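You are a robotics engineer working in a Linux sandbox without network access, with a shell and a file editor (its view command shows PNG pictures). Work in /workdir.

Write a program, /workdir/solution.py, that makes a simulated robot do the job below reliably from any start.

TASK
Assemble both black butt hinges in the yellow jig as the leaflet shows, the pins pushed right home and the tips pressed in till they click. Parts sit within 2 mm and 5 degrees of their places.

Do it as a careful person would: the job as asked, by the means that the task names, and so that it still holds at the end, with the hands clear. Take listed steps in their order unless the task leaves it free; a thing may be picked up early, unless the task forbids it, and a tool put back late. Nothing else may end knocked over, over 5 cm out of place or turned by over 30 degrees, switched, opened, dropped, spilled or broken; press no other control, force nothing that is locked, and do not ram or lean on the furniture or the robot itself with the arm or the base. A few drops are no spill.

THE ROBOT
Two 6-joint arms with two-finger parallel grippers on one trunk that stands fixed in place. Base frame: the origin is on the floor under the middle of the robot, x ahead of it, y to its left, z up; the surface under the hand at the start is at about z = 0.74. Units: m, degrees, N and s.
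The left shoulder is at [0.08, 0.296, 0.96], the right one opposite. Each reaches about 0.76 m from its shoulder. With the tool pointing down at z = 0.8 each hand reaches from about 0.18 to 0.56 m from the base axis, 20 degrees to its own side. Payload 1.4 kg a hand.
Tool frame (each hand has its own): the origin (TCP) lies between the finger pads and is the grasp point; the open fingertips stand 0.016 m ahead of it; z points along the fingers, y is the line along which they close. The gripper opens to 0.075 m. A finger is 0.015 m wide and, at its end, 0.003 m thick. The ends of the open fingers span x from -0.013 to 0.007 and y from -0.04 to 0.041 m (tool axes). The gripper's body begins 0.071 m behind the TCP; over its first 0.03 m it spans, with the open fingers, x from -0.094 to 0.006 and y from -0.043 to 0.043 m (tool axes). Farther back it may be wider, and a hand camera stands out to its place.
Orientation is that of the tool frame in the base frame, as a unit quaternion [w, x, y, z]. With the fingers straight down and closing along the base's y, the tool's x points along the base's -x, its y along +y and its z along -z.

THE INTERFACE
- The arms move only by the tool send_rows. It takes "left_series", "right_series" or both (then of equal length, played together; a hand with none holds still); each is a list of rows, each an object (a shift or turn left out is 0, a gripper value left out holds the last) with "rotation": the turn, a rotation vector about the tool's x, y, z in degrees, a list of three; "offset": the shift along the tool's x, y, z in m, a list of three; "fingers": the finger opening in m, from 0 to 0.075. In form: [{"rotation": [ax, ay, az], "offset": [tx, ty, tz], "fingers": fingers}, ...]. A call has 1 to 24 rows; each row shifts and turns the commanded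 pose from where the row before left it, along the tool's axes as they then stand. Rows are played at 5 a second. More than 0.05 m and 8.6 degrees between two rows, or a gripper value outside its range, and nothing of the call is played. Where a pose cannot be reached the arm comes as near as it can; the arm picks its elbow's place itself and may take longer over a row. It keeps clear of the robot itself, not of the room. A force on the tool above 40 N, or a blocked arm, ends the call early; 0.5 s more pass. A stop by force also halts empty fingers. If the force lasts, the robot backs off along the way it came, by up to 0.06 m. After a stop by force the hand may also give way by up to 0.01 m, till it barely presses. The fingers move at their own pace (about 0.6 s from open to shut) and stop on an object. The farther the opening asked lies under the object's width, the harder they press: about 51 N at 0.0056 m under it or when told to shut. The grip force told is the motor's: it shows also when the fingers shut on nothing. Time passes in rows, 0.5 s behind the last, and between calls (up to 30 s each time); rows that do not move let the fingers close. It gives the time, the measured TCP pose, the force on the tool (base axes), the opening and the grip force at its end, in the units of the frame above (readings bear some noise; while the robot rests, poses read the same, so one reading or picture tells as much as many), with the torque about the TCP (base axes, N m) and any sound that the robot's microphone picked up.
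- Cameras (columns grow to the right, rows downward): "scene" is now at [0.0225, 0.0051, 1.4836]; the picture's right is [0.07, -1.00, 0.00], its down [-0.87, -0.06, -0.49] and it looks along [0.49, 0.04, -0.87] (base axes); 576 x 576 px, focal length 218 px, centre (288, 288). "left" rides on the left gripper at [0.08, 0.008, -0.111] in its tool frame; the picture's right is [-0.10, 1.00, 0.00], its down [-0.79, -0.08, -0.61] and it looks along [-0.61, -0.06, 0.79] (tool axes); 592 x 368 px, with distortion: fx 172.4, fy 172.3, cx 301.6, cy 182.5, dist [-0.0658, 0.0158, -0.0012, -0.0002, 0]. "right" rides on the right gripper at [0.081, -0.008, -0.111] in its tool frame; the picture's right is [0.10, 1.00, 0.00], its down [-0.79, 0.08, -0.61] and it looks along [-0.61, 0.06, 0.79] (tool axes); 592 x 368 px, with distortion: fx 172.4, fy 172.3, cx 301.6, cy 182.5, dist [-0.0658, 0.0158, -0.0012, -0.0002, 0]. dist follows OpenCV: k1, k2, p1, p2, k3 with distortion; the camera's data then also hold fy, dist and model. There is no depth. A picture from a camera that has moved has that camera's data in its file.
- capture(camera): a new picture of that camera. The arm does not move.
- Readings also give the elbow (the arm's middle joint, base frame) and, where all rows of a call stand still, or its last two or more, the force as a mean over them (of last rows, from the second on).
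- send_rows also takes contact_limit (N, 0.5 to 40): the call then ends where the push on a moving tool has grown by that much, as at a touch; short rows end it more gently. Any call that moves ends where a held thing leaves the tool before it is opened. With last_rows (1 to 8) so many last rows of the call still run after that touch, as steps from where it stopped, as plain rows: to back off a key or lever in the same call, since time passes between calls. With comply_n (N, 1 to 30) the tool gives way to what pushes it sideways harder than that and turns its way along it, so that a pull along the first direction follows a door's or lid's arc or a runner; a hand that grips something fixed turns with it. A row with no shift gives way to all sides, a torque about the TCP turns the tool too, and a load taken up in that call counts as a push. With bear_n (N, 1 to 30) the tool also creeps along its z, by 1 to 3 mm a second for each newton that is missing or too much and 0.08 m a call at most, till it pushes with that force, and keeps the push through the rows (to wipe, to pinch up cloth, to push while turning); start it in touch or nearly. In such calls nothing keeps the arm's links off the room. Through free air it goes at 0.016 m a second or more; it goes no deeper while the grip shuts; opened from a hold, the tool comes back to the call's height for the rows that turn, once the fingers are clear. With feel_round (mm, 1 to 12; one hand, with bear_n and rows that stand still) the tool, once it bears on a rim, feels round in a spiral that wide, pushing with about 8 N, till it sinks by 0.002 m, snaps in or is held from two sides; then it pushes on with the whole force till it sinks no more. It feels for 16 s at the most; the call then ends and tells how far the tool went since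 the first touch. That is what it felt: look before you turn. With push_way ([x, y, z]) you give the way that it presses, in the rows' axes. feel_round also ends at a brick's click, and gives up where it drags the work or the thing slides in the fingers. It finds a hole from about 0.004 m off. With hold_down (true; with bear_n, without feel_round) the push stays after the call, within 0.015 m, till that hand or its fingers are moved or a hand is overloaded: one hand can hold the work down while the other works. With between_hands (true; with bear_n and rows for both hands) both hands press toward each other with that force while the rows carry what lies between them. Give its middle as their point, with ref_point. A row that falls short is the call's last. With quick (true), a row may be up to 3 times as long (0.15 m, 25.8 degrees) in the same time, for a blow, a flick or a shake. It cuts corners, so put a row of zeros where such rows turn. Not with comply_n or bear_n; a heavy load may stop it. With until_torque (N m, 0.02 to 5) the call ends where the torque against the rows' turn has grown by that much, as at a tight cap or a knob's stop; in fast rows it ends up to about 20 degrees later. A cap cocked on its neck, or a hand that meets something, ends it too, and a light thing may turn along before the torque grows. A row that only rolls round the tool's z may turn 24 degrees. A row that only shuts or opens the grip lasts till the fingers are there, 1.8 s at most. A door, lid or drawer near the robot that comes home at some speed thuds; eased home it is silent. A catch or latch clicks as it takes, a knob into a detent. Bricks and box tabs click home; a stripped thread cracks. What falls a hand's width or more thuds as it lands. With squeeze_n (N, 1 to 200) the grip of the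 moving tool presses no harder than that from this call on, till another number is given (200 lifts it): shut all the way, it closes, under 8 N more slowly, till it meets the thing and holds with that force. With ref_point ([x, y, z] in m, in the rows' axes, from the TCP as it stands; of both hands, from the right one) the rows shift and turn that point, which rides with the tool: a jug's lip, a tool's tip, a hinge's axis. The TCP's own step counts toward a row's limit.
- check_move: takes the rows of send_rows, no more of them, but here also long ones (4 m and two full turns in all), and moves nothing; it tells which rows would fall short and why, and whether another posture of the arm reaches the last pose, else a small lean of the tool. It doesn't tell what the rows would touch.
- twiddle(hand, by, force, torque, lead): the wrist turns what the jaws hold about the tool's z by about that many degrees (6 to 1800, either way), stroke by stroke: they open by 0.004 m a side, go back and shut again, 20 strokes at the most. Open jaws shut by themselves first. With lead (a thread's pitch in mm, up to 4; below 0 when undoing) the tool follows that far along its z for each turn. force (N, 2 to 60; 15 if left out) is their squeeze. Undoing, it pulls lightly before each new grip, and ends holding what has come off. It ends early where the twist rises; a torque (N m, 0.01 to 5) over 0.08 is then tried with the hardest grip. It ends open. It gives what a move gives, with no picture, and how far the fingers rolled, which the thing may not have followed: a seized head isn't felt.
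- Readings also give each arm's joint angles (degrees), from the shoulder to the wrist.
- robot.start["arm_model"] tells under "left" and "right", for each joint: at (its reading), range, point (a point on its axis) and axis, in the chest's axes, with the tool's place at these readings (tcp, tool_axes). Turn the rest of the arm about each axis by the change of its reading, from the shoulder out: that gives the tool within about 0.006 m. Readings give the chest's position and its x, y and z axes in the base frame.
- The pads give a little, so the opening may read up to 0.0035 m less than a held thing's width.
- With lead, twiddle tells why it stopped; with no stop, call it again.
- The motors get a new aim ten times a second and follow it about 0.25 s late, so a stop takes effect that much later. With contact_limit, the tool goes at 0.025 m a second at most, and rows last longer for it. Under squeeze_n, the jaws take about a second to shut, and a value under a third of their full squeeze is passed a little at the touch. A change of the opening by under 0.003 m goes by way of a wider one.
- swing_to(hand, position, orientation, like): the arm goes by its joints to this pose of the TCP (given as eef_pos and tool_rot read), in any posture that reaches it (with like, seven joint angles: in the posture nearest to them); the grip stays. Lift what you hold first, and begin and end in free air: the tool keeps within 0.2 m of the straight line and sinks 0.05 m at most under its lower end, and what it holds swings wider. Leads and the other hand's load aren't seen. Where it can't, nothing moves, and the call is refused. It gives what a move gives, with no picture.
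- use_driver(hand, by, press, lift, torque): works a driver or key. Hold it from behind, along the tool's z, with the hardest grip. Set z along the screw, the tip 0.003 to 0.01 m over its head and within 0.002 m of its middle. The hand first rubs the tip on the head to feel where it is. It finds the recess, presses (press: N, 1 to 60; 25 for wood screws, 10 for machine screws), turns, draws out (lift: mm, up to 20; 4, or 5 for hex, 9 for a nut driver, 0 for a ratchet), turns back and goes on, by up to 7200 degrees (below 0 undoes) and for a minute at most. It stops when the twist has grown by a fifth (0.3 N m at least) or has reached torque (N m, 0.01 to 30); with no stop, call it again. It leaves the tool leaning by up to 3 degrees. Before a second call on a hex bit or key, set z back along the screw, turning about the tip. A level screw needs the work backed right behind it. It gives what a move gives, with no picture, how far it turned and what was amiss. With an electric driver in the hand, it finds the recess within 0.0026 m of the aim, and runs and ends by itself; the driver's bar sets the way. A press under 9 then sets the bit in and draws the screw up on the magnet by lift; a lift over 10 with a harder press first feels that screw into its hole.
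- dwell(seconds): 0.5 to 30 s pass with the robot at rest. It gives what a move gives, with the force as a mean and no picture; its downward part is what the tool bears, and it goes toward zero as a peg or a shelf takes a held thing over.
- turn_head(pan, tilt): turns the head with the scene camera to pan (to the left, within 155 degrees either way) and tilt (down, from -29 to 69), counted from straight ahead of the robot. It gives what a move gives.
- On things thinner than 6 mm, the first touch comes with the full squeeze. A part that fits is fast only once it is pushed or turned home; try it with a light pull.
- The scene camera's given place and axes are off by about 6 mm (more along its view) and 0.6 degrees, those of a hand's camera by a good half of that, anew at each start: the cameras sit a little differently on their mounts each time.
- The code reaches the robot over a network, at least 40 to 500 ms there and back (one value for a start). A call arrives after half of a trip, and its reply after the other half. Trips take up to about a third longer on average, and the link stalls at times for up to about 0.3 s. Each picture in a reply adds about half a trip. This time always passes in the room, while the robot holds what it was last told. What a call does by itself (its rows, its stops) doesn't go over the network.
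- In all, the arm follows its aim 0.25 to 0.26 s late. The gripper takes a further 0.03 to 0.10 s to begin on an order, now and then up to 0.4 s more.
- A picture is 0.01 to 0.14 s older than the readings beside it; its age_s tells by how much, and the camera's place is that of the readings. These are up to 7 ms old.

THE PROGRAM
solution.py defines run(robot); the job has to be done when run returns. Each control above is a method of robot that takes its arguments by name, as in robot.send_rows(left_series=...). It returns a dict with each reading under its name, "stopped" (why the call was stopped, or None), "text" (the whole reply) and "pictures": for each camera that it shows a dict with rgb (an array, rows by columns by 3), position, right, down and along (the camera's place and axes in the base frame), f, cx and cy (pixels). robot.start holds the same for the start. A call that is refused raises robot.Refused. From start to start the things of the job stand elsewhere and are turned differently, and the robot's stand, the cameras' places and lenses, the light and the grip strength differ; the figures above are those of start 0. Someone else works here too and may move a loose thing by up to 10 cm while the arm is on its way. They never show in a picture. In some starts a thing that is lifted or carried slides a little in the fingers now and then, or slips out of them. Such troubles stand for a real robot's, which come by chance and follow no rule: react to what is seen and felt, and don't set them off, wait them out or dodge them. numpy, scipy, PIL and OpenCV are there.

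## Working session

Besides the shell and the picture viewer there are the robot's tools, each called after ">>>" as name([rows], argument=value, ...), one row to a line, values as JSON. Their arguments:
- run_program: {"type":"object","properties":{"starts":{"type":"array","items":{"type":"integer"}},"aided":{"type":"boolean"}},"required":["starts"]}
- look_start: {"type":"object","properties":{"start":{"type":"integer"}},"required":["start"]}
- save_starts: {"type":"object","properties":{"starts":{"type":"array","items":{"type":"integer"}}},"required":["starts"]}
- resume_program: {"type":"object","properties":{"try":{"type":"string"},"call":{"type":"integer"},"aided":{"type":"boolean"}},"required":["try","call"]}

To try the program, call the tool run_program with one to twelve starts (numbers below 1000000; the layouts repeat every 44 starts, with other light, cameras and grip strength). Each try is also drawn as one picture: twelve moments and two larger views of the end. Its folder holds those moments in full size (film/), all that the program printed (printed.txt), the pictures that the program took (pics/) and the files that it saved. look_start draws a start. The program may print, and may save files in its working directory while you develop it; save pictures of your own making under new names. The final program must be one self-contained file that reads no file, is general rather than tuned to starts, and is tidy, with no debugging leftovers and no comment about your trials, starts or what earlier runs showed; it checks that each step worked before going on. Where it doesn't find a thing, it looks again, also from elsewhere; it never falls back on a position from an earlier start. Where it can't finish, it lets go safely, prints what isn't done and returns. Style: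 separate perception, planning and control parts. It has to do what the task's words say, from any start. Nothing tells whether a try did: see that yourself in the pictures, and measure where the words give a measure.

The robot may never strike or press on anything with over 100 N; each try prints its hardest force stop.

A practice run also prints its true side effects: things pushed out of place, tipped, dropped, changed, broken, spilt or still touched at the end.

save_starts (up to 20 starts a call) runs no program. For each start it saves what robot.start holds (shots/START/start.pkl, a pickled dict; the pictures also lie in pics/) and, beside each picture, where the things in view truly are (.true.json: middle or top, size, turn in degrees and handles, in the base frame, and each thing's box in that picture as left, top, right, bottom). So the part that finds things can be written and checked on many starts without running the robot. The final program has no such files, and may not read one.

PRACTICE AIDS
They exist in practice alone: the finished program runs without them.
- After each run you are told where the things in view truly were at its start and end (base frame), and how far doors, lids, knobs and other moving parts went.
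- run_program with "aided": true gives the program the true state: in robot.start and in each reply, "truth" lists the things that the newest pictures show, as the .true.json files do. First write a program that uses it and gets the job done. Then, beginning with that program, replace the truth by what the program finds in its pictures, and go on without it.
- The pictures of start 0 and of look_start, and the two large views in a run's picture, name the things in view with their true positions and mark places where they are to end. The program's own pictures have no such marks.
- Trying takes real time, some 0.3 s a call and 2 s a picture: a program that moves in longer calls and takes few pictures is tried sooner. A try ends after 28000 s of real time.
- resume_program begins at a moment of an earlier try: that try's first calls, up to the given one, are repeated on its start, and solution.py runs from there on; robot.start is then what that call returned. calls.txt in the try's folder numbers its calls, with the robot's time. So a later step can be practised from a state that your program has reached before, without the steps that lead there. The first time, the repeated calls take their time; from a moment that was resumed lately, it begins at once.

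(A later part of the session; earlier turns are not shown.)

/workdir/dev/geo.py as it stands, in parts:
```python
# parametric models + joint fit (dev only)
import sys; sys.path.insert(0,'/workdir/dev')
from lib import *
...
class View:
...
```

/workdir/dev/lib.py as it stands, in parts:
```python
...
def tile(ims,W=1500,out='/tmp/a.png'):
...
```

```bash
cd /workdir; ls start0 start0/pics runs runs/007_start34 runs/007_start34/pics | head -120; python3 -c "
import pickle
P,poses=pickle.load(open('dev/allfit.pkl','rb'))
print({k:round(float(v),2) for k,v in P.items()})
"; cat shots/0/pics/000_scene.true.json | head -c 3000
```

```text
runs:
002_start1
005_start0
006_start0
007_start34
008_start0
009_start13

runs/007_start34:
calls.txt
film
film.png
log.pkl
pics
printed.txt
solution.py

runs/007_start34/pics:
000_left.json
000_left.png
000_right.json
000_right.png
000_scene.json
000_scene.png
003_left.json
003_left.png
005_left.json
005_left.png
008_left.json
008_left.png
010_left.json
010_left.png
012_left.json
012_left.png
014_left.json
014_left.png
017_left.json
017_left.png
019_left.json
019_left.png
021_left.json
021_left.png
023_left.json
023_left.png
026_left.json
026_left.png
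028_left.json
028_left.png
030_left.json
030_left.png
032_left.json
032_left.png
035_left.json
035_left.png
037_left.json
037_left.png
039_left.json
039_left.png
042_left.json
042_left.png
045_left.json
045_left.png
047_left.json
047_left.png
049_left.json
049_left.png
051_left.json
051_left.png
054_left.json
054_left.png
056_left.json
056_left.png
058_left.json
058_left.png
060_left.json
060_left.png
063_left.json
063_left.png
065_left.json
065_left.png
067_left.json
067_left.png
069_left.json
069_left.png
073_right.json
073_right.png
075_right.json
075_right.png
077_right.json
077_right.png
080_right.json
080_right.png
082_right.json
082_right.png
084_right.json
084_right.png
086_right.json
086_right.png
089_right.json
089_right.png
091_right.json
091_right.png
093_right.json
093_right.png
095_right.json
095_right.png
098_right.json
098_right.png
100_right.json
100_right.png
102_right.json
102_right.png
104_right.json
104_right.png
107_right.json
107_right.png
109_right.json
109_right.png
112_left.json
112_left.png
{'bx': 119.58, 'by': 85.32, 'bz': 7.62, 'pz': 23.93, 'boltx': 108.23, 'bolty': 75.21, 'boltr': 5.99, 'bolth': 5.07, 'boltph': -1.08, 'pitch': 120.31, 'off': 0.17, 'half': 42.02, 'padx': 6.62, 'ch': 17.18, 'pady': 50.51, 'wh': 7.53, 'chz': 4.0, 'chx': 4.0, 'wt': 7.11, 'swh': 8.42, 'schz': 4.0, 'schx': 4.0, 'swt': 7.6, 'och': 0.7, 'lfar': 33.24, 'lnear': 23.06, 'bw0': 19.22, 'bw1': 49.87, 'side': 50.38, 'sw0': 7.16, 'tx': 84.67, 'ty': 134.49, 'tz': 7.36, 'tbx': 77.24, 'tby': 127.07, 'tbr': 4.34, 'r0': -71.53, 'r1': 58.81, 'ri': 18.76, 'ro': 44.2, 'kr': 6.35, 'w3': 45.75, 'w2': 35.95, 'pin_edge': 7.3, 'll': 49.72, 'pt': 2.82, 'kp': 20.21, 'kl': 9.61, 'hr': 6.14, 'hl': 16.6, 'hc': 3.44, 'hc2': 4.22, 'pr': 2.43, 'pl': 91.37, 'ptl': 4.84, 'ptr': 1.29, 'sr': 2.68,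 'sl': 5.65, 'stl': 2.22, 'str': 1.25, 'ax': 21.57, 'ay': 54.72, 'az': 7.46, 'abx': 14.14, 'aby': 46.95, 'abr': 4.44, 'av0': 7.0, 'av1': 7.0, 'cx': 44.73, 'cy': 65.73, 'cz': 7.45, 'cbx': 36.96, 'cby': 57.95, 'cbr': 4.48, 'cv0': -30.0, 'cv1': 38.0, 'trx': 405.35, 'try_': 329.83, 'x3': 427.5, 'x2': 379.31, 'arx': 265.06, 'ary': 270.18, 'tipy': -5.12, 'tipz': 23.3, 'crx': 405.31, 'cry': -301.49, 'piny': -341.27, 'pinz': 24.3, 'jx': 400.33, 'jy': 29.27}
{"time_s": 0.0, "things": [{"name": "three-knuckle leaf", "centre": [0.497, 0.397, 0.764], "size": [0.013, 0.052, 0.1], "yaw": 8.0, "tilt": 90, "foot_top_z": [0.758, 0.771]}, {"name": "two-knuckle leaf", "centre": [0.414, 0.397, 0.764], "size": [0.013, 0.042, 0.1], "yaw": 179.0, "tilt": 90, "foot_top_z": [0.758, 0.771], "box": [184, 281, 210, 293]}, {"name": "button-head pin", "centre": [0.431, -0.302, 0.764], "size": [0.013, 0.013, 0.109], "yaw": 10.0, "tilt": 90, "foot_top_z": [0.758, 0.771], "box": [366, 291, 396, 295]}, {"name": "three-knuckle leaf", "centre": [0.497, 0.263, 0.764], "size": [0.013, 0.052, 0.1], "yaw": 8.0, "tilt": 90, "foot_top_z": [0.758, 0.771], "box": [230, 265, 249, 277]}, {"name": "two-knuckle leaf", "centre": [0.414, 0.263, 0.764], "size": [0.013, 0.042, 0.1], "yaw": 179.0, "tilt": 90, "foot_top_z": [0.758, 0.771], "box": [217, 283, 245, 295]}, {"name": "button-head pin", "centre": [0.479, -0.302, 0.764], "size": [0.013, 0.013, 0.109], "yaw": 10.0, "tilt": 90, "foot_top_z": [0.758, 0.771], "box": [365, 280, 394, 284]}, {"name": "button tip", "centre": [0.315, 0.296, 0.763], "size": [0.013, 0.013, 0.023], "yaw": 90.0, "tilt": 90, "foot_top_z": [0.757, 0.77]}, {"name": "button tip", "centre": [0.315, 0.24, 0.763], "size": [0.013, 0.013, 0.023], "yaw": 90.0, "tilt": 90, "foot_top_z": [0.757, 0.77]}, {"name":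 "leaflet", "centre": [0.72, 0.146, 0.873], "size": [0.42, 0.193, 0.265], "yaw": -89.0, "tilt": 0, "foot_top_z": [0.74, 1.005], "box": [210, 170, 324, 252]}]}
```

View /workdir/start0/pics/000_scene.png

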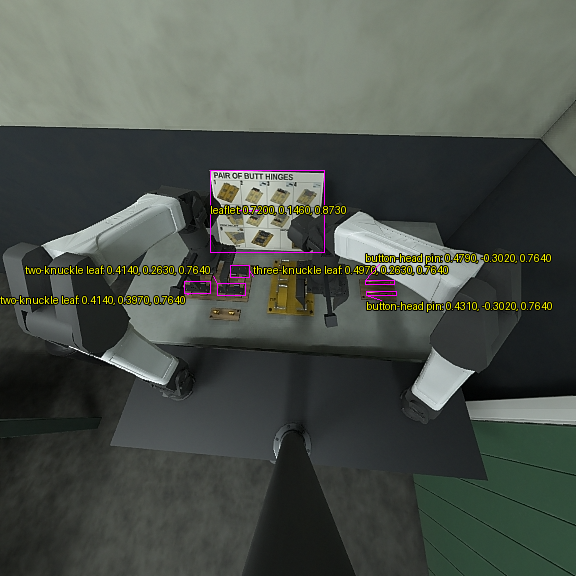

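```bash
cd /workdir; ls pics runs/005_start0 runs/005_start0/pics runs/006_start0/pics | head -100; cat dev/mont.py dev/logm.py; python3 -c "
import pickle
L=pickle.load(open('runs/007_start34/log.pkl','rb'))
print([n for n,r in L])
r=L[0][1]; print({k:v for k,v in r.items() if k!='pictures'})
"
```

```text
pics:

runs/005_start0:
calls.txt
film
film.png
pics
printed.txt
solution.py

runs/005_start0/pics:
000_left.json
000_left.png
000_right.json
000_right.png
000_scene.json
000_scene.png
002_right.json
002_right.png
004_left.json
004_left.png
006_left.json
006_left.png
009_left.json
009_left.png
011_left.json
011_left.png
014_left.json
014_left.png
016_left.json
016_left.png
019_left.json
019_left.png
023_left.json
023_left.png
025_right.json
025_right.png
027_scene.json
027_scene.png

runs/006_start0/pics:
000_left.json
000_left.png
000_right.json
000_right.png
000_scene.json
000_scene.png
003_left.json
003_left.png
005_left.json
005_left.png
008_left.json
008_left.png
010_left.json
010_left.png
013_left.json
013_left.png
015_left.json
015_left.png
019_left.json
019_left.png
021_left.json
021_left.png
023_left.json
023_left.png
025_left.json
025_left.png
028_left.json
028_left.png
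030_left.json
030_left.png
032_left.json
032_left.png
035_left.json
035_left.png
037_left.json
037_left.png
import sys, cv2, numpy as np
# usage: mont.py out scale cols [crop x0,y0,x1,y1 | -] [rot|norot] files...
out=sys.argv[1]; sc=float(sys.argv[2]); cols=int(sys.argv[3]); crop=sys.argv[4]; rot=sys.argv[5]
ims=[]
for f in sys.argv[6:]:
    im=cv2.imread(f)
    if crop!='-':
        x0,y0,x1,y1=map(int,crop.split(',')); im=im[y0:y1,x0:x1]
    if 'g' in rot: im=(255*(im/255.)**0.6).astype(np.uint8)
    if rot.startswith('rot'): im=im[::-1,::-1]
    im=cv2.resize(im,None,fx=sc,fy=sc,interpolation=cv2.INTER_CUBIC)
    cv2.putText(im,f.split('/')[-1][:-4],(3,14),0,0.45,(0,255,255),1)
    ims.append(im)
while len(ims)%cols: ims.append(np.zeros_like(ims[0]))
cv2.imwrite(out,np.vstack([np.hstack(ims[i:i+cols]) for i in range(0,len(ims),cols)]))
import sys, cv2, numpy as np, pickle, re
# usage: logm.py log.pkl out scale cols crop regex
L=pickle.load(open(sys.argv[1],'rb')); out=sys.argv[2]; sc=float(sys.argv[3]); cols=int(sys.argv[4]); crop=sys.argv[5]
ims=[]
for i,(n,r) in enumerate(L):
    if re.fullmatch(sys.argv[6],n):
        im=list(r['pictures'].values())[0]['rgb'][:,:,::-1]
        if crop!='-':
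            x0,y0,x1,y1=map(int,crop.split(',')); im=im[y0:y1,x0:x1]
        im=(255*(im/255.)**0.7).astype(np.uint8)[::-1,::-1]
        im=cv2.resize(im,None,fx=sc,fy=sc,interpolation=cv2.INTER_CUBIC)
        cv2.putText(im,f'{i} {n}',(3,14),0,0.45,(0,255,255),1); ims.append(im)
while len(ims)%cols: ims.append(np.zeros_like(ims[0]))
cv2.imwrite(out,np.vstack([np.hstack(ims[i:i+cols]) for i in range(0,len(ims),cols)]))
['start', 'l3_0_0', 'l3_0_25', 'l3_0_45', 'l3_-50_35', 'l3_-85_35', 'l3_-85_0', 'l3_50_35', 'l3_85_30', 'l2_0_0', 'l2_0_25', 'l2_0_45', 'l2_-50_35', 'l2_-85_35', 'l2_-85_0', 'l2_50_35', 'l2_85_30', 'tip_0_0', 'tip_-50_25', 'tip_-85_35', 'tip_-85_0', 'tip_50_25', 'tip_85_30', 'jigL_0_0', 'jigL_0_25', 'jigL_-45_0', 'jigL_-45_30', 'jigL_-90_0', 'jigL_-90_30', 'jigL_-120_10', 'jigL_high', 'jigR_0_0', 'jigR_0_25', 'jigR_45_0', 'jigR_45_30', 'jigR_90_0', 'jigR_90_30', 'jigR_120_10', 'jigR_high', 'pin_0_0', 'pin_0_25', 'pin_0_45', 'pin_-50_35', 'pin_-85_35', 'pin_-85_0', 'pin_50_35', 'pin_85_30', 'pin_90_0', 'fing_0', 'fing_45', 'fing_90', 'fing_135', 'gap_left_0.06', 'gap_right_0.06', 'gap_left_0.045', 'gap_right_0.045', 'gap_left_0.03', 'gap_right_0.03', 'gap_left_0.015', 'gap_right_0.015', 'gap_left_0.0', 'gap_right_0.0', 'fingshut_135', 'fingshut_90', 'fingshut_45', 'fingshut_0']
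{'stopped': None, 'text': 't: 0.0\nleft_eef_pos: [0.2991, 0.316, 0.9666]\nleft_tool_rot: [0.002, 0.002, 1.0, 0.003]\nleft_force: [0.3, 0.0, 0.0]\nleft_torque: [0.02, 0.01, 0.01]\nleft_finger_gap: 0.0753\nleft_finger_force: 0.2\nleft_joint angles: [-3.0, 2.3, 0.0, 105.3, 72.1, 90.3, -3.2]\nleft_elbow: [0.0905, 0.3022, 1.2225]\nright_eef_pos: [0.2717, -0.0177, 0.9646]\nright_tool_rot: [-0.002, -0.002, 1.0, 0.001]\nright_force: [-0.4, -0.8, 0.3]\nright_torque: [-0.03, -0.01, -0.04]\nright_finger_gap: 0.0749\nright_finger_force: 0.0\nright_joint angles: [47.7, 24.4, 0.0, 78.3, 77.4, 89.8, 47.6]\nright_elbow: [0.1428, -0.2046, 1.2026]\nchest position: [-0.0, 0.0001, 0.9601]\nchest axes: [[1.0, 0.0, 0.0], [0.0, 1.0, 0.0], [0.0, 0.0, 1.0]]\nhead pan, tilt: [5.4, 63.2]', 't': 0.0, 'left_eef_pos': [0.2991, 0.316, 0.9666], 'left_tool_rot': [0.002, 0.002, 1.0, 0.003], 'left_force': [0.3, 0.0, 0.0], 'left_torque': [0.02, 0.01, 0.01], 'left_finger_gap': 0.0753, 'left_finger_force': 0.2, 'left_joint angles': [-3.0, 2.3, 0.0, 105.3, 72.1, 90.3, -3.2], 'left_elbow': [0.0905, 0.3022, 1.2225], 'right_eef_pos': [0.2717, -0.0177, 0.9646], 'right_tool_rot': [-0.002, -0.002, 1.0, 0.001], 'right_force': [-0.4, -0.8, 0.3], 'right_torque': [-0.03, -0.01, -0.04], 'right_finger_gap': 0.0749, 'right_finger_force': 0.0, 'right_joint angles': [47.7, 24.4, 0.0, 78.3, 77.4, 89.8, 47.6], 'right_elbow': [0.1428, -0.2046, 1.2026], 'chest position': [-0.0, 0.0001, 0.9601], 'chest axes': [[1.0, 0.0, 0.0], [0.0, 1.0, 0.0], [0.0, 0.0, 1.0]], 'head pan, tilt': [5.4, 63.2], 'truth': [{'name': 'three-knuckle leaf', 'centre': [0.447, 0.397, 0.764], 'size': [0.013, 0.052, 0.1], 'yaw': 8.0, 'tilt': 90, 'foot_top_z': [0.758, 0.771]}, {'name': 'two-knuckle leaf', 'centre': [0.364, 0.397, 0.764], 'size': [0.013, 0.042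, 0.1], 'yaw': 179.0, 'tilt': 90, 'foot_top_z': [0.758, 0.771]}, {'name': 'button-head pin', 'centre': [0.381, -0.302, 0.764], 'size': [0.013, 0.013, 0.109], 'yaw': 10.0, 'tilt': 90, 'foot_top_z': [0.758, 0.771]}, {'name': 'three-knuckle leaf', 'centre': [0.447, 0.263, 0.764], 'size': [0.013, 0.052, 0.1], 'yaw': 8.0, 'tilt': 90, 'foot_top_z': [0.758, 0.771]}, {'name': 'two-knuckle leaf', 'centre': [0.364, 0.263, 0.764], 'size': [0.013, 0.042, 0.1], 'yaw': 179.0, 'tilt': 90, 'foot_top_z': [0.758, 0.771]}, {'name': 'button-head pin', 'centre': [0.429, -0.302, 0.764], 'size': [0.013, 0.013, 0.109], 'yaw': 10.0, 'tilt': 90, 'foot_top_z': [0.758, 0.771]}, {'name': 'button tip', 'centre': [0.265, 0.296, 0.763], 'size': [0.013, 0.013, 0.023], 'yaw': 90.0, 'tilt': 90, 'foot_top_z': [0.757, 0.77]}, {'name': 'button tip', 'centre': [0.265, 0.24, 0.763], 'size': [0.013, 0.013, 0.023], 'yaw': 90.0, 'tilt': 90, 'foot_top_z': [0.757, 0.77]}, {'name': 'leaflet', 'centre': [0.635, 0.031, 0.873], 'size': [0.42, 0.193, 0.265], 'yaw': -100.0, 'tilt': 0, 'foot_top_z': [0.74, 1.005]}], 'arm_model': {'left': {'at': [-3.01, 2.3, 0.0, 105.25, 72.15, 90.29, -3.18], 'range': [[-148.0, 173.0], [-88.0, 118.0], [0.0, 0.0], [2.0, 175.0], [-88.0, 88.0], [2.0, 178.0], [-118.0, 118.0]], 'point': [[0.06, 0.3, -0.0409], [0.08, 0.301, 0.0], [0.08, 0.301, 0.0], [0.0906, 0.3016, 0.2638], [0.3419, 0.3148, 0.2471], [0.3817, 0.3169, 0.1733], [0.3425, 0.315, 0.1378]], 'axis': [[0.0, 0.0, -1.0], [-0.0526, 0.9986, 0.0], [0.0, 0.0, 0.0], [-0.0526, 0.9986, 0.0], [-0.0526, 0.9986, 0.0], [0.9986, 0.0526, 0.0053], [-0.005, -0.0053, 1.0]], 'slides': [False, False, False, False, False, False, False], 'tcp': [0.2991, 0.3159, 0.0066], 'tool_axes': [[-1.0, 0.003, -0.005], [0.003, 1.0, 0.0053], [0.005, 0.0053, -1.0]]}, 'right':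 {'at': [47.74, 24.42, 0.0, 78.31, 77.36, 89.82, 47.56], 'range': [[-148.0, 173.0], [-88.0, 118.0], [0.0, 0.0], [2.0, 175.0], [-88.0, 88.0], [2.0, 178.0], [-118.0, 118.0]], 'point': [[0.06, -0.3, -0.0409], [0.0734, -0.2852, 0.0], [0.0734, -0.2852, 0.0], [0.1468, -0.2044, 0.2404], [0.3164, -0.0178, 0.2449], [0.343, 0.0114, 0.1709], [0.3163, -0.0178, 0.1356]], 'axis': [[0.0, 0.0, 1.0], [-0.7401, 0.6725, 0.0], [0.0, 0.0, 0.0], [-0.7401, 0.6725, 0.0], [-0.7401, 0.6725, 0.0], [-0.6725, -0.7401, 0.0014], [-0.0032, 0.001, -1.0]], 'slides': [False, False, False, False, False, False, False], 'tcp': [0.2719, -0.0178, 0.0048], 'tool_axes': [[-1.0, -0.0031, 0.0032], [-0.0031, 1.0, 0.001], [-0.0032, 0.001, -1.0]]}}}
```

```bash
cd /workdir; python3 dev/logm.py runs/007_start34/log.pkl /tmp/a.png 1.3 2 - 'jigL_-90_30|jigL_0_0|l3_-85_35|tip_-85_35|pin_85_30|gap_left_0.015'
```

```text
(no output)
```

View /tmp/a.png

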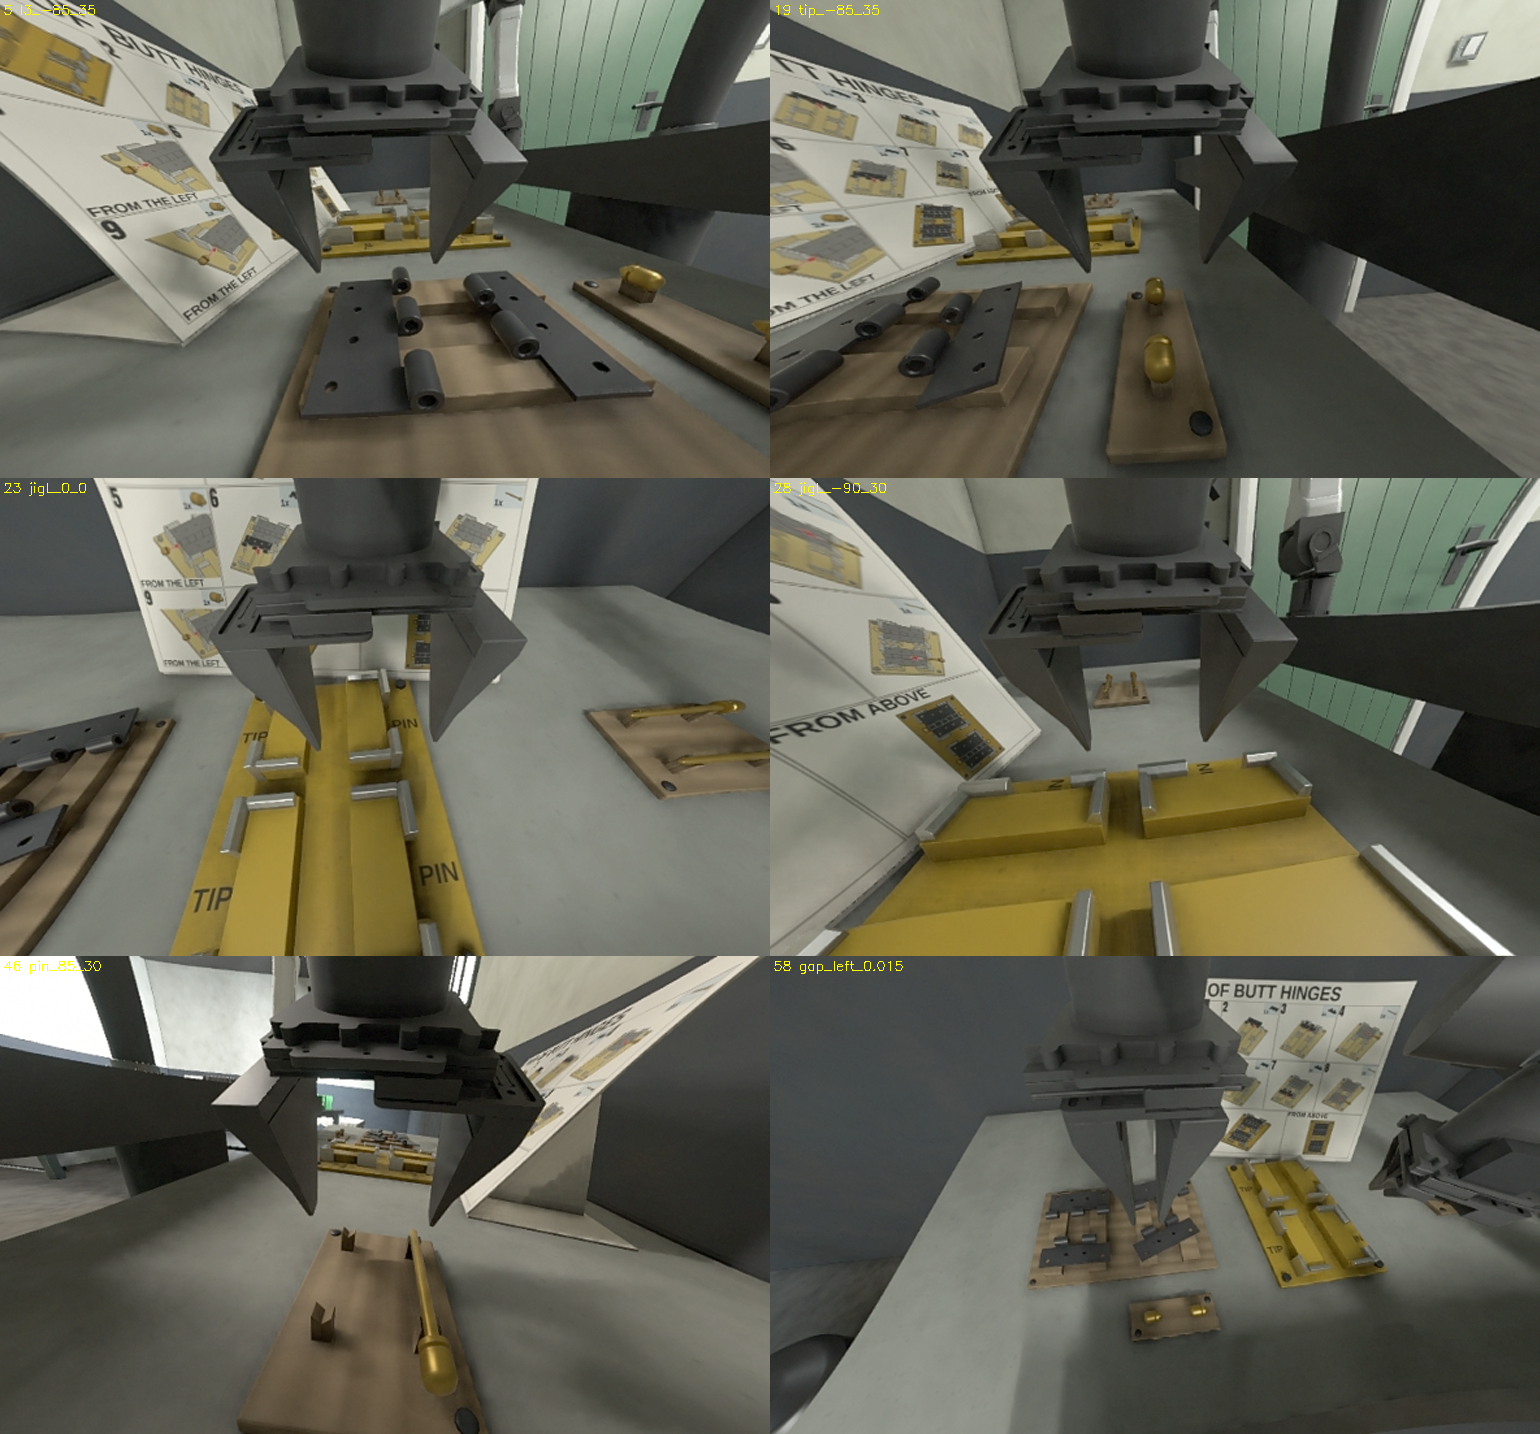

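```bash
cd /workdir; cat > /tmp/an.py <<'E'
import pickle, numpy as np
np.set_printoptions(suppress=True,linewidth=200,precision=2)
L=pickle.load(open('runs/009_start13/log.pkl','rb'))
prev=None
for base,mode,trial,it,qc,qr,q,e,cmd,T in L:
    if mode=='A' and trial in (1,2,3):
        if it==0: print(base,trial); prev=None
        d=np.degrees(qc-qr)
        s='' if prev is None else f' dcmd {np.degrees(qc-prev[0])} dread {np.degrees(qr-prev[1])}'
        print(it,'lead',d,s,'e',e[:3]*1000)
        prev=(qc,qr)
E
python3 /tmp/an.py; cat runs/009_start13/calls.txt | head -20
```

```text
(0.45, 0.1, 0.84) 1
0 lead [-0.26 -0.6   0.31  0.28 -0.22 -0.16]  e [-0.94  1.91  2.2 ]
1 lead [-0.23 -0.62  0.48  0.15 -0.25 -0.29]  dcmd [-0.17 -0.46  0.16  0.34 -0.09 -0.16] dread [-0.21 -0.44 -0.01  0.48 -0.06 -0.02] e [-0.74  0.31 -0.1 ]
2 lead [-0.16 -0.45  0.49 -0.02 -0.32 -0.21]  dcmd [ 0.   -0.11  0.18 -0.07  0.    0.  ] dread [-0.07 -0.28  0.16  0.1   0.07 -0.08] e [-0.34 -0.69 -1.  ]
3 lead [-0.11 -0.48  0.39 -0.09 -0.21 -0.07]  dcmd [ 0.1   0.09  0.09 -0.21  0.05  0.09] dread [ 0.05  0.12  0.19 -0.14 -0.05 -0.05] e [ 0.66 -0.59  0.6 ]
4 lead [-0.2  -0.31  0.1   0.06 -0.23 -0.08]  dcmd [ 0.03  0.06 -0.22  0.15  0.02  0.03] dread [ 0.13 -0.11  0.07 -0.    0.03  0.04] e [1.26 0.11 0.2 ]
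5 lead [-0.14 -0.16 -0.11  0.1  -0.23 -0.1 ]  dcmd [-0.08  0.15 -0.26  0.14 -0.04 -0.07] dread [-0.15 -0.   -0.05  0.1  -0.04 -0.05] e [ 0.86 -0.79  0.1 ]
6 lead [-0.12 -0.02 -0.3   0.15 -0.22 -0.08]  dcmd [ 0.05  0.15 -0.24  0.07  0.02  0.04] dread [ 0.02  0.02 -0.05  0.03  0.01  0.02] e [ 0.76 -0.59  0.  ]
7 lead [-0.04  0.08 -0.22  0.08 -0.15 -0.12]  dcmd [ 0.03  0.14 -0.2   0.05  0.01  0.03] dread [-0.05  0.03 -0.28  0.12 -0.05  0.06] e [-0.44 -0.29 -1.1 ]
8 lead [-0.01  0.14 -0.08 -0.12 -0.14 -0.1 ]  dcmd [ 0.06  0.07  0.15 -0.23  0.03  0.05] dread [ 0.04  0.01  0.02 -0.04  0.02  0.03] e [-0.34 -0.09 -1.  ]
(0.45, 0.1, 0.84) 2
0 lead [-0.31  0.39 -0.36 -0.23 -0.36 -0.31]  e [ 2.91  0.17 -0.3 ]
1 lead [-0.2   0.39 -0.44  0.08 -0.34 -0.25]  dcmd [-0.17  0.41 -0.56  0.2  -0.09 -0.15] dread [-0.27  0.42 -0.48 -0.11 -0.1  -0.21] e [-0.39 -0.33 -0.2 ]
2 lead [-0.16  0.4  -0.34 -0.03 -0.32 -0.21]  dcmd [ 0.06 -0.01  0.07 -0.07  0.03  0.05] dread [ 0.01 -0.02 -0.03  0.04  0.01  0.01] e [-0.39 -0.23 -0.4 ]
3 lead [-0.12  0.4  -0.25 -0.14 -0.3  -0.17]  dcmd [ 0.05 -0.    0.09 -0.1   0.02  0.04] dread [0. 0. 0. 0. 0. 0.] e [-0.39 -0.23 -0.4 ]
4 lead [-0.06  0.38 -0.14 -0.25 -0.27 -0.12]  dcmd [ 0.05 -0.    0.09 -0.1   0.02  0.04] dread [-0.01  0.02 -0.03  0.01 -0.   -0.01] e [-0.49 -0.23 -0.4 ]
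5 lead [-0.06  0.32 -0.03 -0.18 -0.2  -0.07]  dcmd [ 0.05 -0.01  0.11 -0.11  0.03  0.05] dread [ 0.05  0.05  0.   -0.18 -0.04 -0.  ] e [-0.79  0.47 -0.4 ]
6 lead [-0.1   0.24  0.18 -0.3  -0.22 -0.1 ]  dcmd [-0.01 -0.09  0.23 -0.13 -0.01 -0.01] dread [ 0.02 -0.01  0.02 -0.01  0.01  0.02] e [-0.69  0.57 -0.4 ]
7 lead [-0.08  0.17  0.37 -0.43 -0.21 -0.09]  dcmd [-0.03 -0.09  0.21 -0.12 -0.01 -0.03] dread [-0.04 -0.02  0.03  0.   -0.02 -0.04] e [-0.69  0.27 -0.4 ]
8 lead [-0.3   0.11  0.25 -0.22 -0.32 -0.21]  dcmd [ 0.01 -0.07  0.19 -0.13  0.    0.  ] dread [ 0.23 -0.    0.3  -0.34  0.11  0.12] e [0.61 1.27 0.7 ]
(0.45, 0.1, 0.84) 3
0 lead [-0.17  0.14 -0.23 -0.26 -0.36 -0.23]  e [ 2.26 -0.65  0.84]
1 lead [-0.3   0.2  -0.14  0.04 -0.49 -0.31]  dcmd [-0.04  0.25 -0.57  0.34 -0.02 -0.03] dread [ 0.09  0.19 -0.66  0.04  0.11  0.05] e [-0.94  1.15 -1.26]
2 lead [-0.19  0.13  0.21 -0.2  -0.3  -0.26]  dcmd [-0.08 -0.06  0.36 -0.28 -0.04 -0.08] dread [-0.19  0.02  0.01 -0.04 -0.24 -0.13] e [-1.44  0.45 -1.26]
3 lead [-0.2  -0.03  0.45 -0.39 -0.34 -0.25]  dcmd [ 0.02 -0.09  0.41 -0.33  0.01  0.02] dread [ 0.03  0.07  0.17 -0.14  0.05  0.  ] e [-0.74  0.25 -0.06]
4 lead [-0.21 -0.08  0.31 -0.29 -0.38 -0.23]  dcmd [ 0.01 -0.1   0.18 -0.07  0.01  0.01] dread [ 0.02 -0.05  0.32 -0.17  0.05 -0.01] e [ 0.46 -0.25  1.04]
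5 lead [-0.23 -0.11  0.11 -0.07 -0.39 -0.24]  dcmd [ 0.   -0.03 -0.18  0.21  0.    0.01] dread [ 0.02 -0.01  0.02 -0.01  0.01  0.02] e [ 0.56 -0.15  1.04]
6 lead [-0.2  -0.17 -0.06  0.15 -0.37 -0.22]  dcmd [-0.01 -0.03 -0.19  0.22 -0.01 -0.01] dread [-0.04  0.03 -0.02  0.   -0.02 -0.04] e [ 0.36 -0.35  1.14]
7 lead [-0.12 -0.24  0.01 -0.03 -0.3  -0.22]  dcmd [ 0.02 -0.05 -0.18  0.22  0.01  0.02] dread [-0.05  0.02 -0.25  0.41 -0.06  0.02] e [ 0.26 -0.55  0.64]
8 lead [-0.01 -0.3   0.03 -0.02 -0.24 -0.11]  dcmd [ 0.05 -0.   -0.14  0.13  0.02  0.04] dread [-0.07  0.06 -0.15  0.11 -0.03 -0.06] e [-0.34 -0.75  0.44]
(0.58, -0.02, 0.84) 1
0 lead [ 0.05 -0.02  0.1  -0.07  0.06 -0.01]  e [-0.3  -0.28 -0.28]
1 lead [ 0.1  -0.02  0.18 -0.16  0.09  0.03]  dcmd [ 0.03 -0.03  0.1  -0.08  0.02  0.03] dread [-0.01 -0.02  0.02  0.01 -0.   -0.01] e [-0.3  -0.38 -0.38]
2 lead [ 0.13 -0.05  0.29 -0.24  0.1   0.05]  dcmd [ 0.04 -0.01  0.09 -0.09  0.02  0.04] dread [ 0.01  0.02 -0.02 -0.01  0.    0.01] e [-0.3  -0.28 -0.28]
3 lead [ 0.16 -0.08  0.39 -0.32  0.12  0.08]  dcmd [ 0.03 -0.03  0.1  -0.08  0.02  0.03] dread [0. 0. 0. 0. 0. 0.] e [-0.3  -0.28 -0.28]
4 lead [ 0.19 -0.11  0.49 -0.41  0.14  0.11]  dcmd [ 0.03 -0.03  0.1  -0.08  0.02  0.03] dread [0. 0. 0. 0. 0. 0.] e [-0.3  -0.28 -0.28]
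5 lead [ 0.18 -0.07  0.16 -0.25  0.21  0.09]  dcmd [ 0.03 -0.03  0.1  -0.08  0.02  0.03] dread [ 0.05 -0.06  0.43 -0.24 -0.06  0.05] e [ 0.8  -0.08  1.32]
6 lead [ 0.16  0.13 -0.02 -0.19  0.24  0.14]  dcmd [-0.03  0.17 -0.56  0.4  -0.02 -0.03] dread [-0.01 -0.03 -0.38  0.34 -0.04 -0.07] e [ 0.4   0.12 -0.78]
7 lead [ 0.16  0.24 -0.09 -0.23  0.23  0.13]  dcmd [-0.03  0.11 -0.06 -0.04 -0.01 -0.02] dread [-0.02 -0.    0.01  0.   -0.01 -0.02] e [ 0.3  -0.08 -0.78]
8 lead [ 0.12  0.35 -0.23 -0.14  0.1   0.05]  dcmd [-0.01  0.11 -0.07 -0.04 -0.   -0.01] dread [ 0.02 -0.    0.07 -0.13  0.13  0.08] e [ 0.1  -0.08 -0.58]
(0.58, -0.02, 0.84) 2
0 lead [ 0.07  0.21  0.19 -0.18  0.12 -0.05]  e [-0.62 -0.04 -3.08]
1 lead [ 0.08  0.02  0.81 -0.43  0.03 -0.12]  dcmd [ 0.03 -0.09  0.73 -0.65  0.02  0.03] dread [ 0.02  0.1   0.12 -0.4   0.1   0.09] e [-1.32  0.26 -1.98]
2 lead [ 0.05 -0.39  0.47 -0.46  0.17 -0.07]  dcmd [ 0.04 -0.35  1.04 -0.7   0.02  0.03] dread [ 0.06  0.06  1.37 -0.66 -0.12 -0.01] e [ 2.08 -0.54  6.02]
3 lead [-0.02  0.18 -0.43  0.26  0.13 -0.11]  dcmd [-0.05  0.51 -2.09  1.59 -0.03 -0.04] dread [ 0.03 -0.06 -1.18  0.87  0.02 -0.01] e [ 0.68  0.56 -0.38]
4 lead [-0.05 -0.06  0.66 -0.29 -0.06 -0.21]  dcmd [-0.07  0.12 -0.17  0.07 -0.04 -0.06] dread [-0.04  0.35 -1.27  0.62  0.15  0.04] e [-1.62  0.86 -3.48]
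5 lead [-0.11 -0.32  0.58 -0.21 -0.02 -0.16]  dcmd [ 0.01 -0.51  1.62 -1.11  0.    0.01] dread [ 0.07 -0.24  1.7  -1.19 -0.03 -0.05] e [0.48 0.56 2.42]
6 lead [-0.17 -0.4   0.33  0.01 -0.11 -0.26]  dcmd [-0.06 -0.02 -0.41  0.44 -0.03 -0.05] dread [-0.    0.06 -0.16  0.22  0.06  0.05] e [0.68 0.26 2.52]
7 lead [-0.13 -0.31 -0.12  0.11 -0.07 -0.29]  dcmd [-0.05  0.09 -0.63  0.56 -0.02 -0.04] dread [-0.08 -0.   -0.18  0.46 -0.07 -0.02] e [ 1.18 -0.84  2.22]
8 lead [-0.13  0.02 -0.06  0.12 -0.08 -0.34]  dcmd [ 0.01  0.44 -1.26  0.81  0.    0.01] dread [ 0.01  0.11 -1.32  0.8   0.02  0.06] e [-0.62  0.26 -3.38]
(0.58, -0.02, 0.84) 3
0 lead [ 0.17 -0.5   0.1  -0.02  0.24  0.04]  e [-0.04 -1.33  4.47]
1 lead [ 0.07 -0.66  0.04 -0.17  0.23  0.07]  dcmd [ 0.1   0.05 -0.9   0.83  0.05  0.09] dread [ 0.2   0.21 -0.85  0.98  0.06  0.05] e [1.46 0.07 3.17]
2 lead [ 0.02 -0.26 -0.78  0.41  0.12  0.03]  dcmd [-0.07  0.29 -1.13  0.86 -0.04 -0.06] dread [-0.02 -0.11 -0.3   0.28  0.08 -0.02] e [ 0.86 -0.03  0.67]
3 lead [ 0.04  0.01 -0.45  0.43  0.16 -0.05]  dcmd [-0.03  0.21 -0.53  0.33 -0.02 -0.03] dread [-0.05 -0.05 -0.87  0.31 -0.06  0.05] e [-1.54  0.97 -4.73]
4 lead [ 0.02 -0.37  0.31 -0.12  0.24  0.01]  dcmd [-0.   -0.42  1.66 -1.24 -0.   -0.  ] dread [ 0.01 -0.04  0.9  -0.69 -0.09 -0.07] e [-0.44  0.77 -0.83]
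5 lead [-0.03 -0.4  -0.09  0.09  0.14 -0.07]  dcmd [-0.04 -0.2   0.54 -0.33 -0.02 -0.03] dread [ 0.02 -0.18  0.94 -0.53  0.09  0.04] e [ 0.96 -0.13  2.27]
6 lead [-0.08 -0.4  -0.07 -0.03  0.09 -0.08]  dcmd [-0.03  0.2  -0.81  0.61 -0.02 -0.03] dread [ 0.01  0.2  -0.82  0.73  0.03 -0.01] e [0.66 0.07 0.57]
7 lead [ 0.01 -0.16  0.07 -0.02  0.12 -0.06]  dcmd [-0.03  0.15 -0.38  0.25 -0.02 -0.03] dread [-0.12 -0.09 -0.52  0.24 -0.05 -0.05] e [-1.24 -0.13 -3.23]
8 lead [ 0.02 -0.33  0.33 -0.13  0.1  -0.12]  dcmd [ 0.06 -0.21  0.99 -0.8   0.03  0.06] dread [ 0.05 -0.04  0.73 -0.69  0.06  0.12] e [-0.64 -0.03 -0.33]
1 1.3 s swing_to
2 2.8 s swing_to
3 4.0 s send_rows
4 4.8 s send_rows
5 5.5 s send_rows
6 6.3 s send_rows
7 7.1 s send_rows
8 7.8 s send_rows
9 8.6 s send_rows
10 9.4 s send_rows
11 10.1 s send_rows
12 10.9 s send_rows
13 12.1 s send_rows
14 12.8 s send_rows
15 13.6 s send_rows
16 14.4 s send_rows
17 15.2 s send_rows
18 15.9 s send_rows
19 16.7 s send_rows
20 17.4 s send_rows
```

```bash
cd /workdir; python3 dev/logm.py runs/007_start34/log.pkl /tmp/a.png 2.6 2 160,130,450,340 'fing_0|fing_90|gap_left_0.045|gap_left_0.015|gap_left_0.0|jigR_0_0'
```

```text
(no output)
```

View /tmp/a.png

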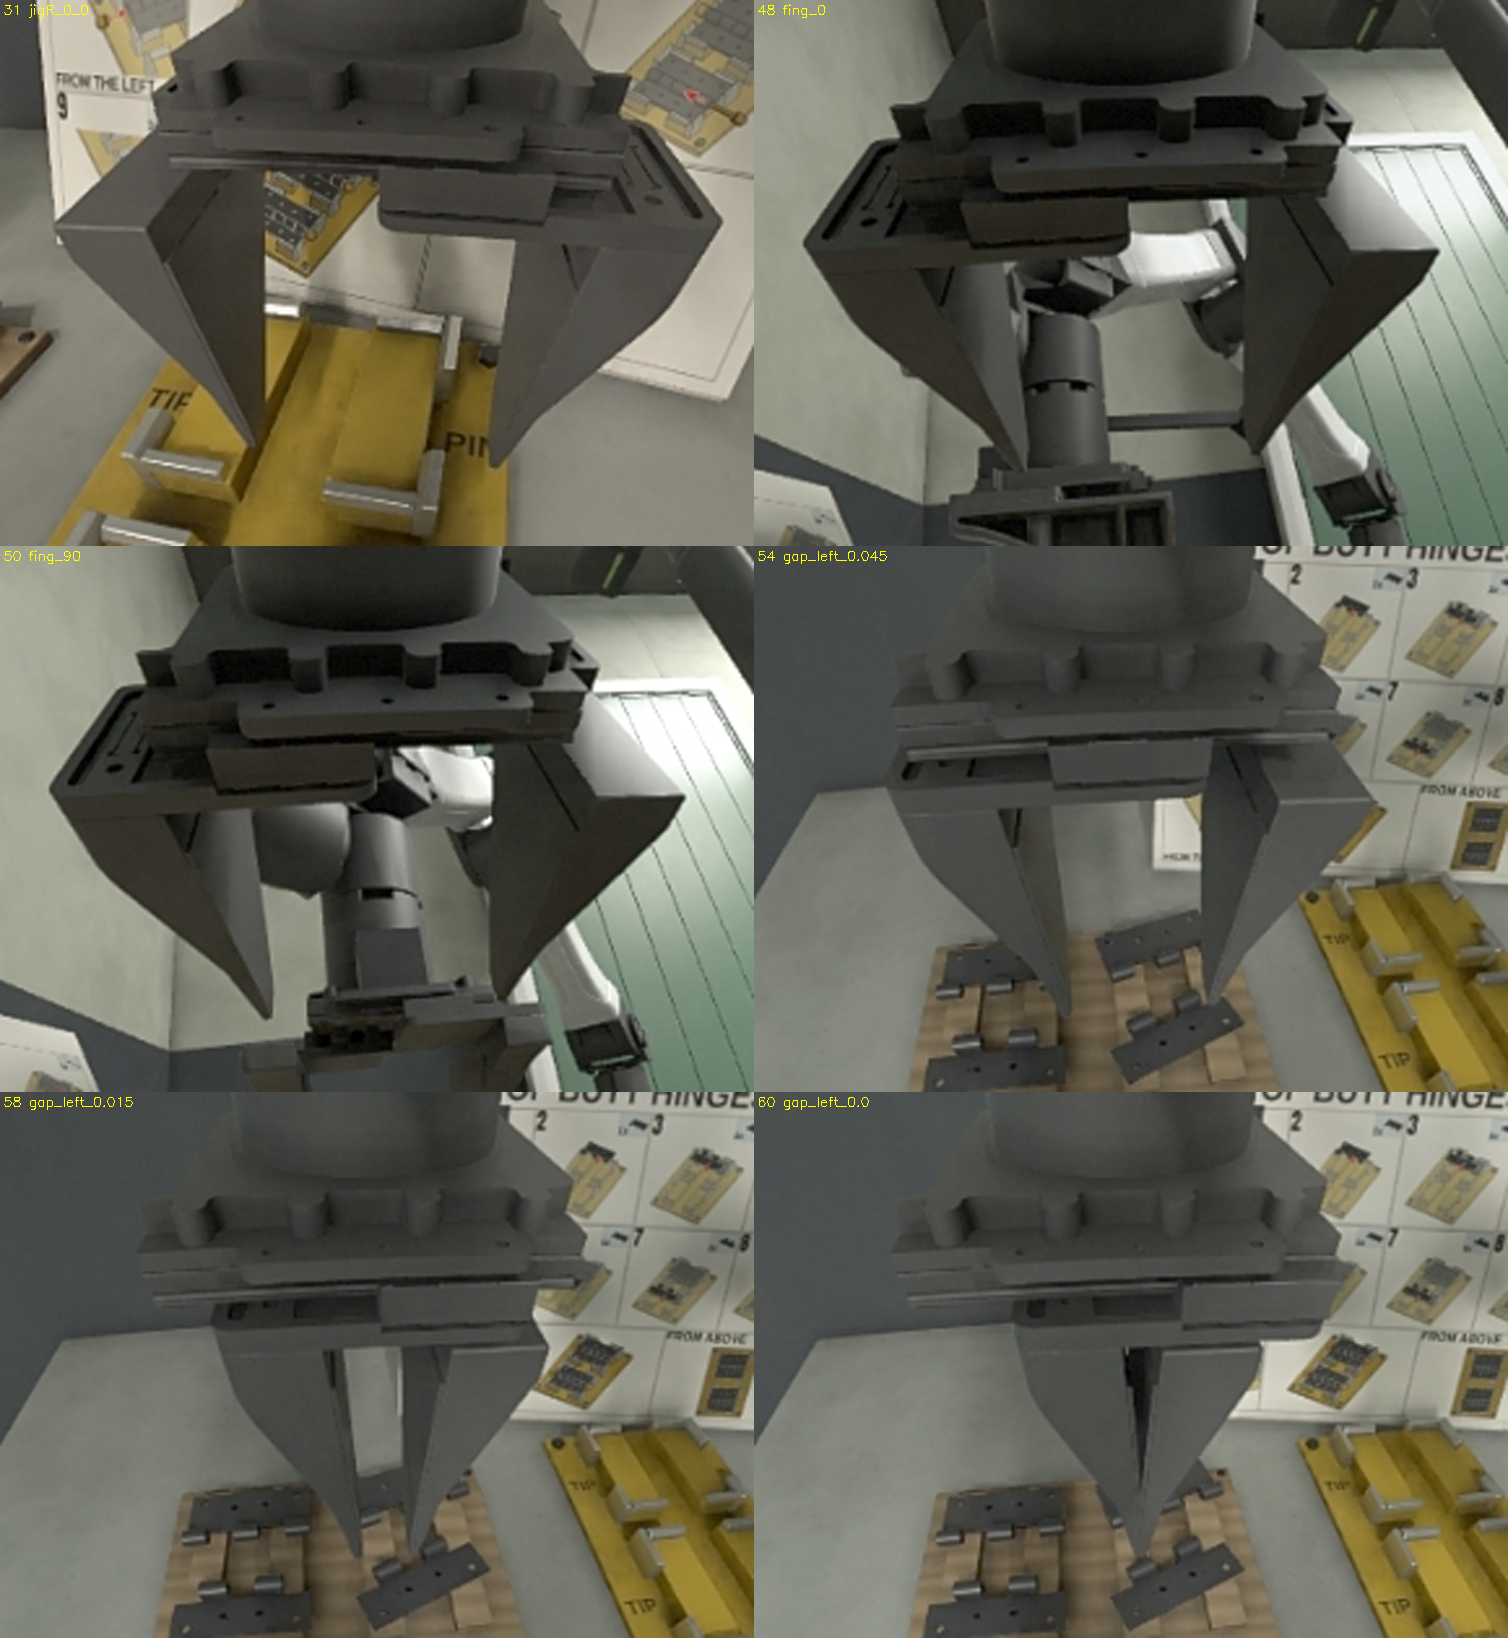

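```bash
cd /workdir; cat dev/grid.py; cat > /tmp/z.py <<'E'
import sys; sys.path.insert(0,'/workdir/dev')
from geo import *
L=dict(pickle.load(open('runs/007_start34/log.pkl','rb')))
ims=[]
for n in ['fing_90','jigL_0_0','jigR_high','gap_right_0.03']:
    v=View(L[n]); x0,y0,x1,y1=200,145,400,245; sc=7.5
    im=(255*(np.clip(v.pic.rgb,0,255)/255.)**0.6).astype(np.uint8)[y0:y1,x0:x1,::-1]
    im=cv2.resize(np.ascontiguousarray(im),None,fx=sc,fy=sc,interpolation=cv2.INTER_CUBIC)
    for x in range(x0,x1,10):
        cv2.putText(im,str(x),(int((x-x0+.5)*sc)-10,10),0,0.35,(0,255,255),1)
        for y in range(150,y1,10): cv2.circle(im,(int((x-x0+.5)*sc),int((y-y0+.5)*sc)),1,(255,0,255),-1)
    for y in range(150,y1,10): cv2.putText(im,str(y),(2,int((y-y0+.5)*sc)+3),0,0.35,(0,255,255),1)
    ims.append(im); print(n,v.gap)
tile(ims[:2],1500,'/tmp/a.png'); tile(ims[2:],1500,'/tmp/b.png')
E
python3 /tmp/z.py
```

```text
import sys, cv2, numpy as np, pickle
def grid(im,x0,y0,x1,y1,sc,step=20):
    im=im[y0:y1,x0:x1]
    im=(255*(im/255.)**0.75).astype(np.uint8)
    im=cv2.resize(im,None,fx=sc,fy=sc,interpolation=cv2.INTER_CUBIC)
    for x in range((x0//step+1)*step,x1,step):
        X=int((x-x0+0.5)*sc); cv2.line(im,(X,0),(X,6),(0,255,255)); cv2.putText(im,str(x),(X-10,18),0,0.35,(0,255,255),1)
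        for y in range((y0//step+1)*step,y1,step):
            cv2.circle(im,(X,int((y-y0+.5)*sc)),1,(255,0,255),-1)
    for y in range((y0//step+1)*step,y1,step):
        Y=int((y-y0+0.5)*sc); cv2.putText(im,str(y),(2,Y+3),0,0.35,(0,255,255),1)
    return im
if __name__=='__main__':
    L=pickle.load(open(sys.argv[1],'rb')); x0,y0,x1,y1=map(int,sys.argv[2].split(',')); sc=float(sys.argv[3])
    ims=[grid(list(L[int(i)][1]['pictures'].values())[0]['rgb'][:,:,::-1],x0,y0,x1,y1,sc) for i in sys.argv[4:]]
    cv2.imwrite('/tmp/a.png',np.vstack(ims))
fing_90 0.075
jigL_0_0 0.0753
jigR_high 0.0749
gap_right_0.03 0.0303
```

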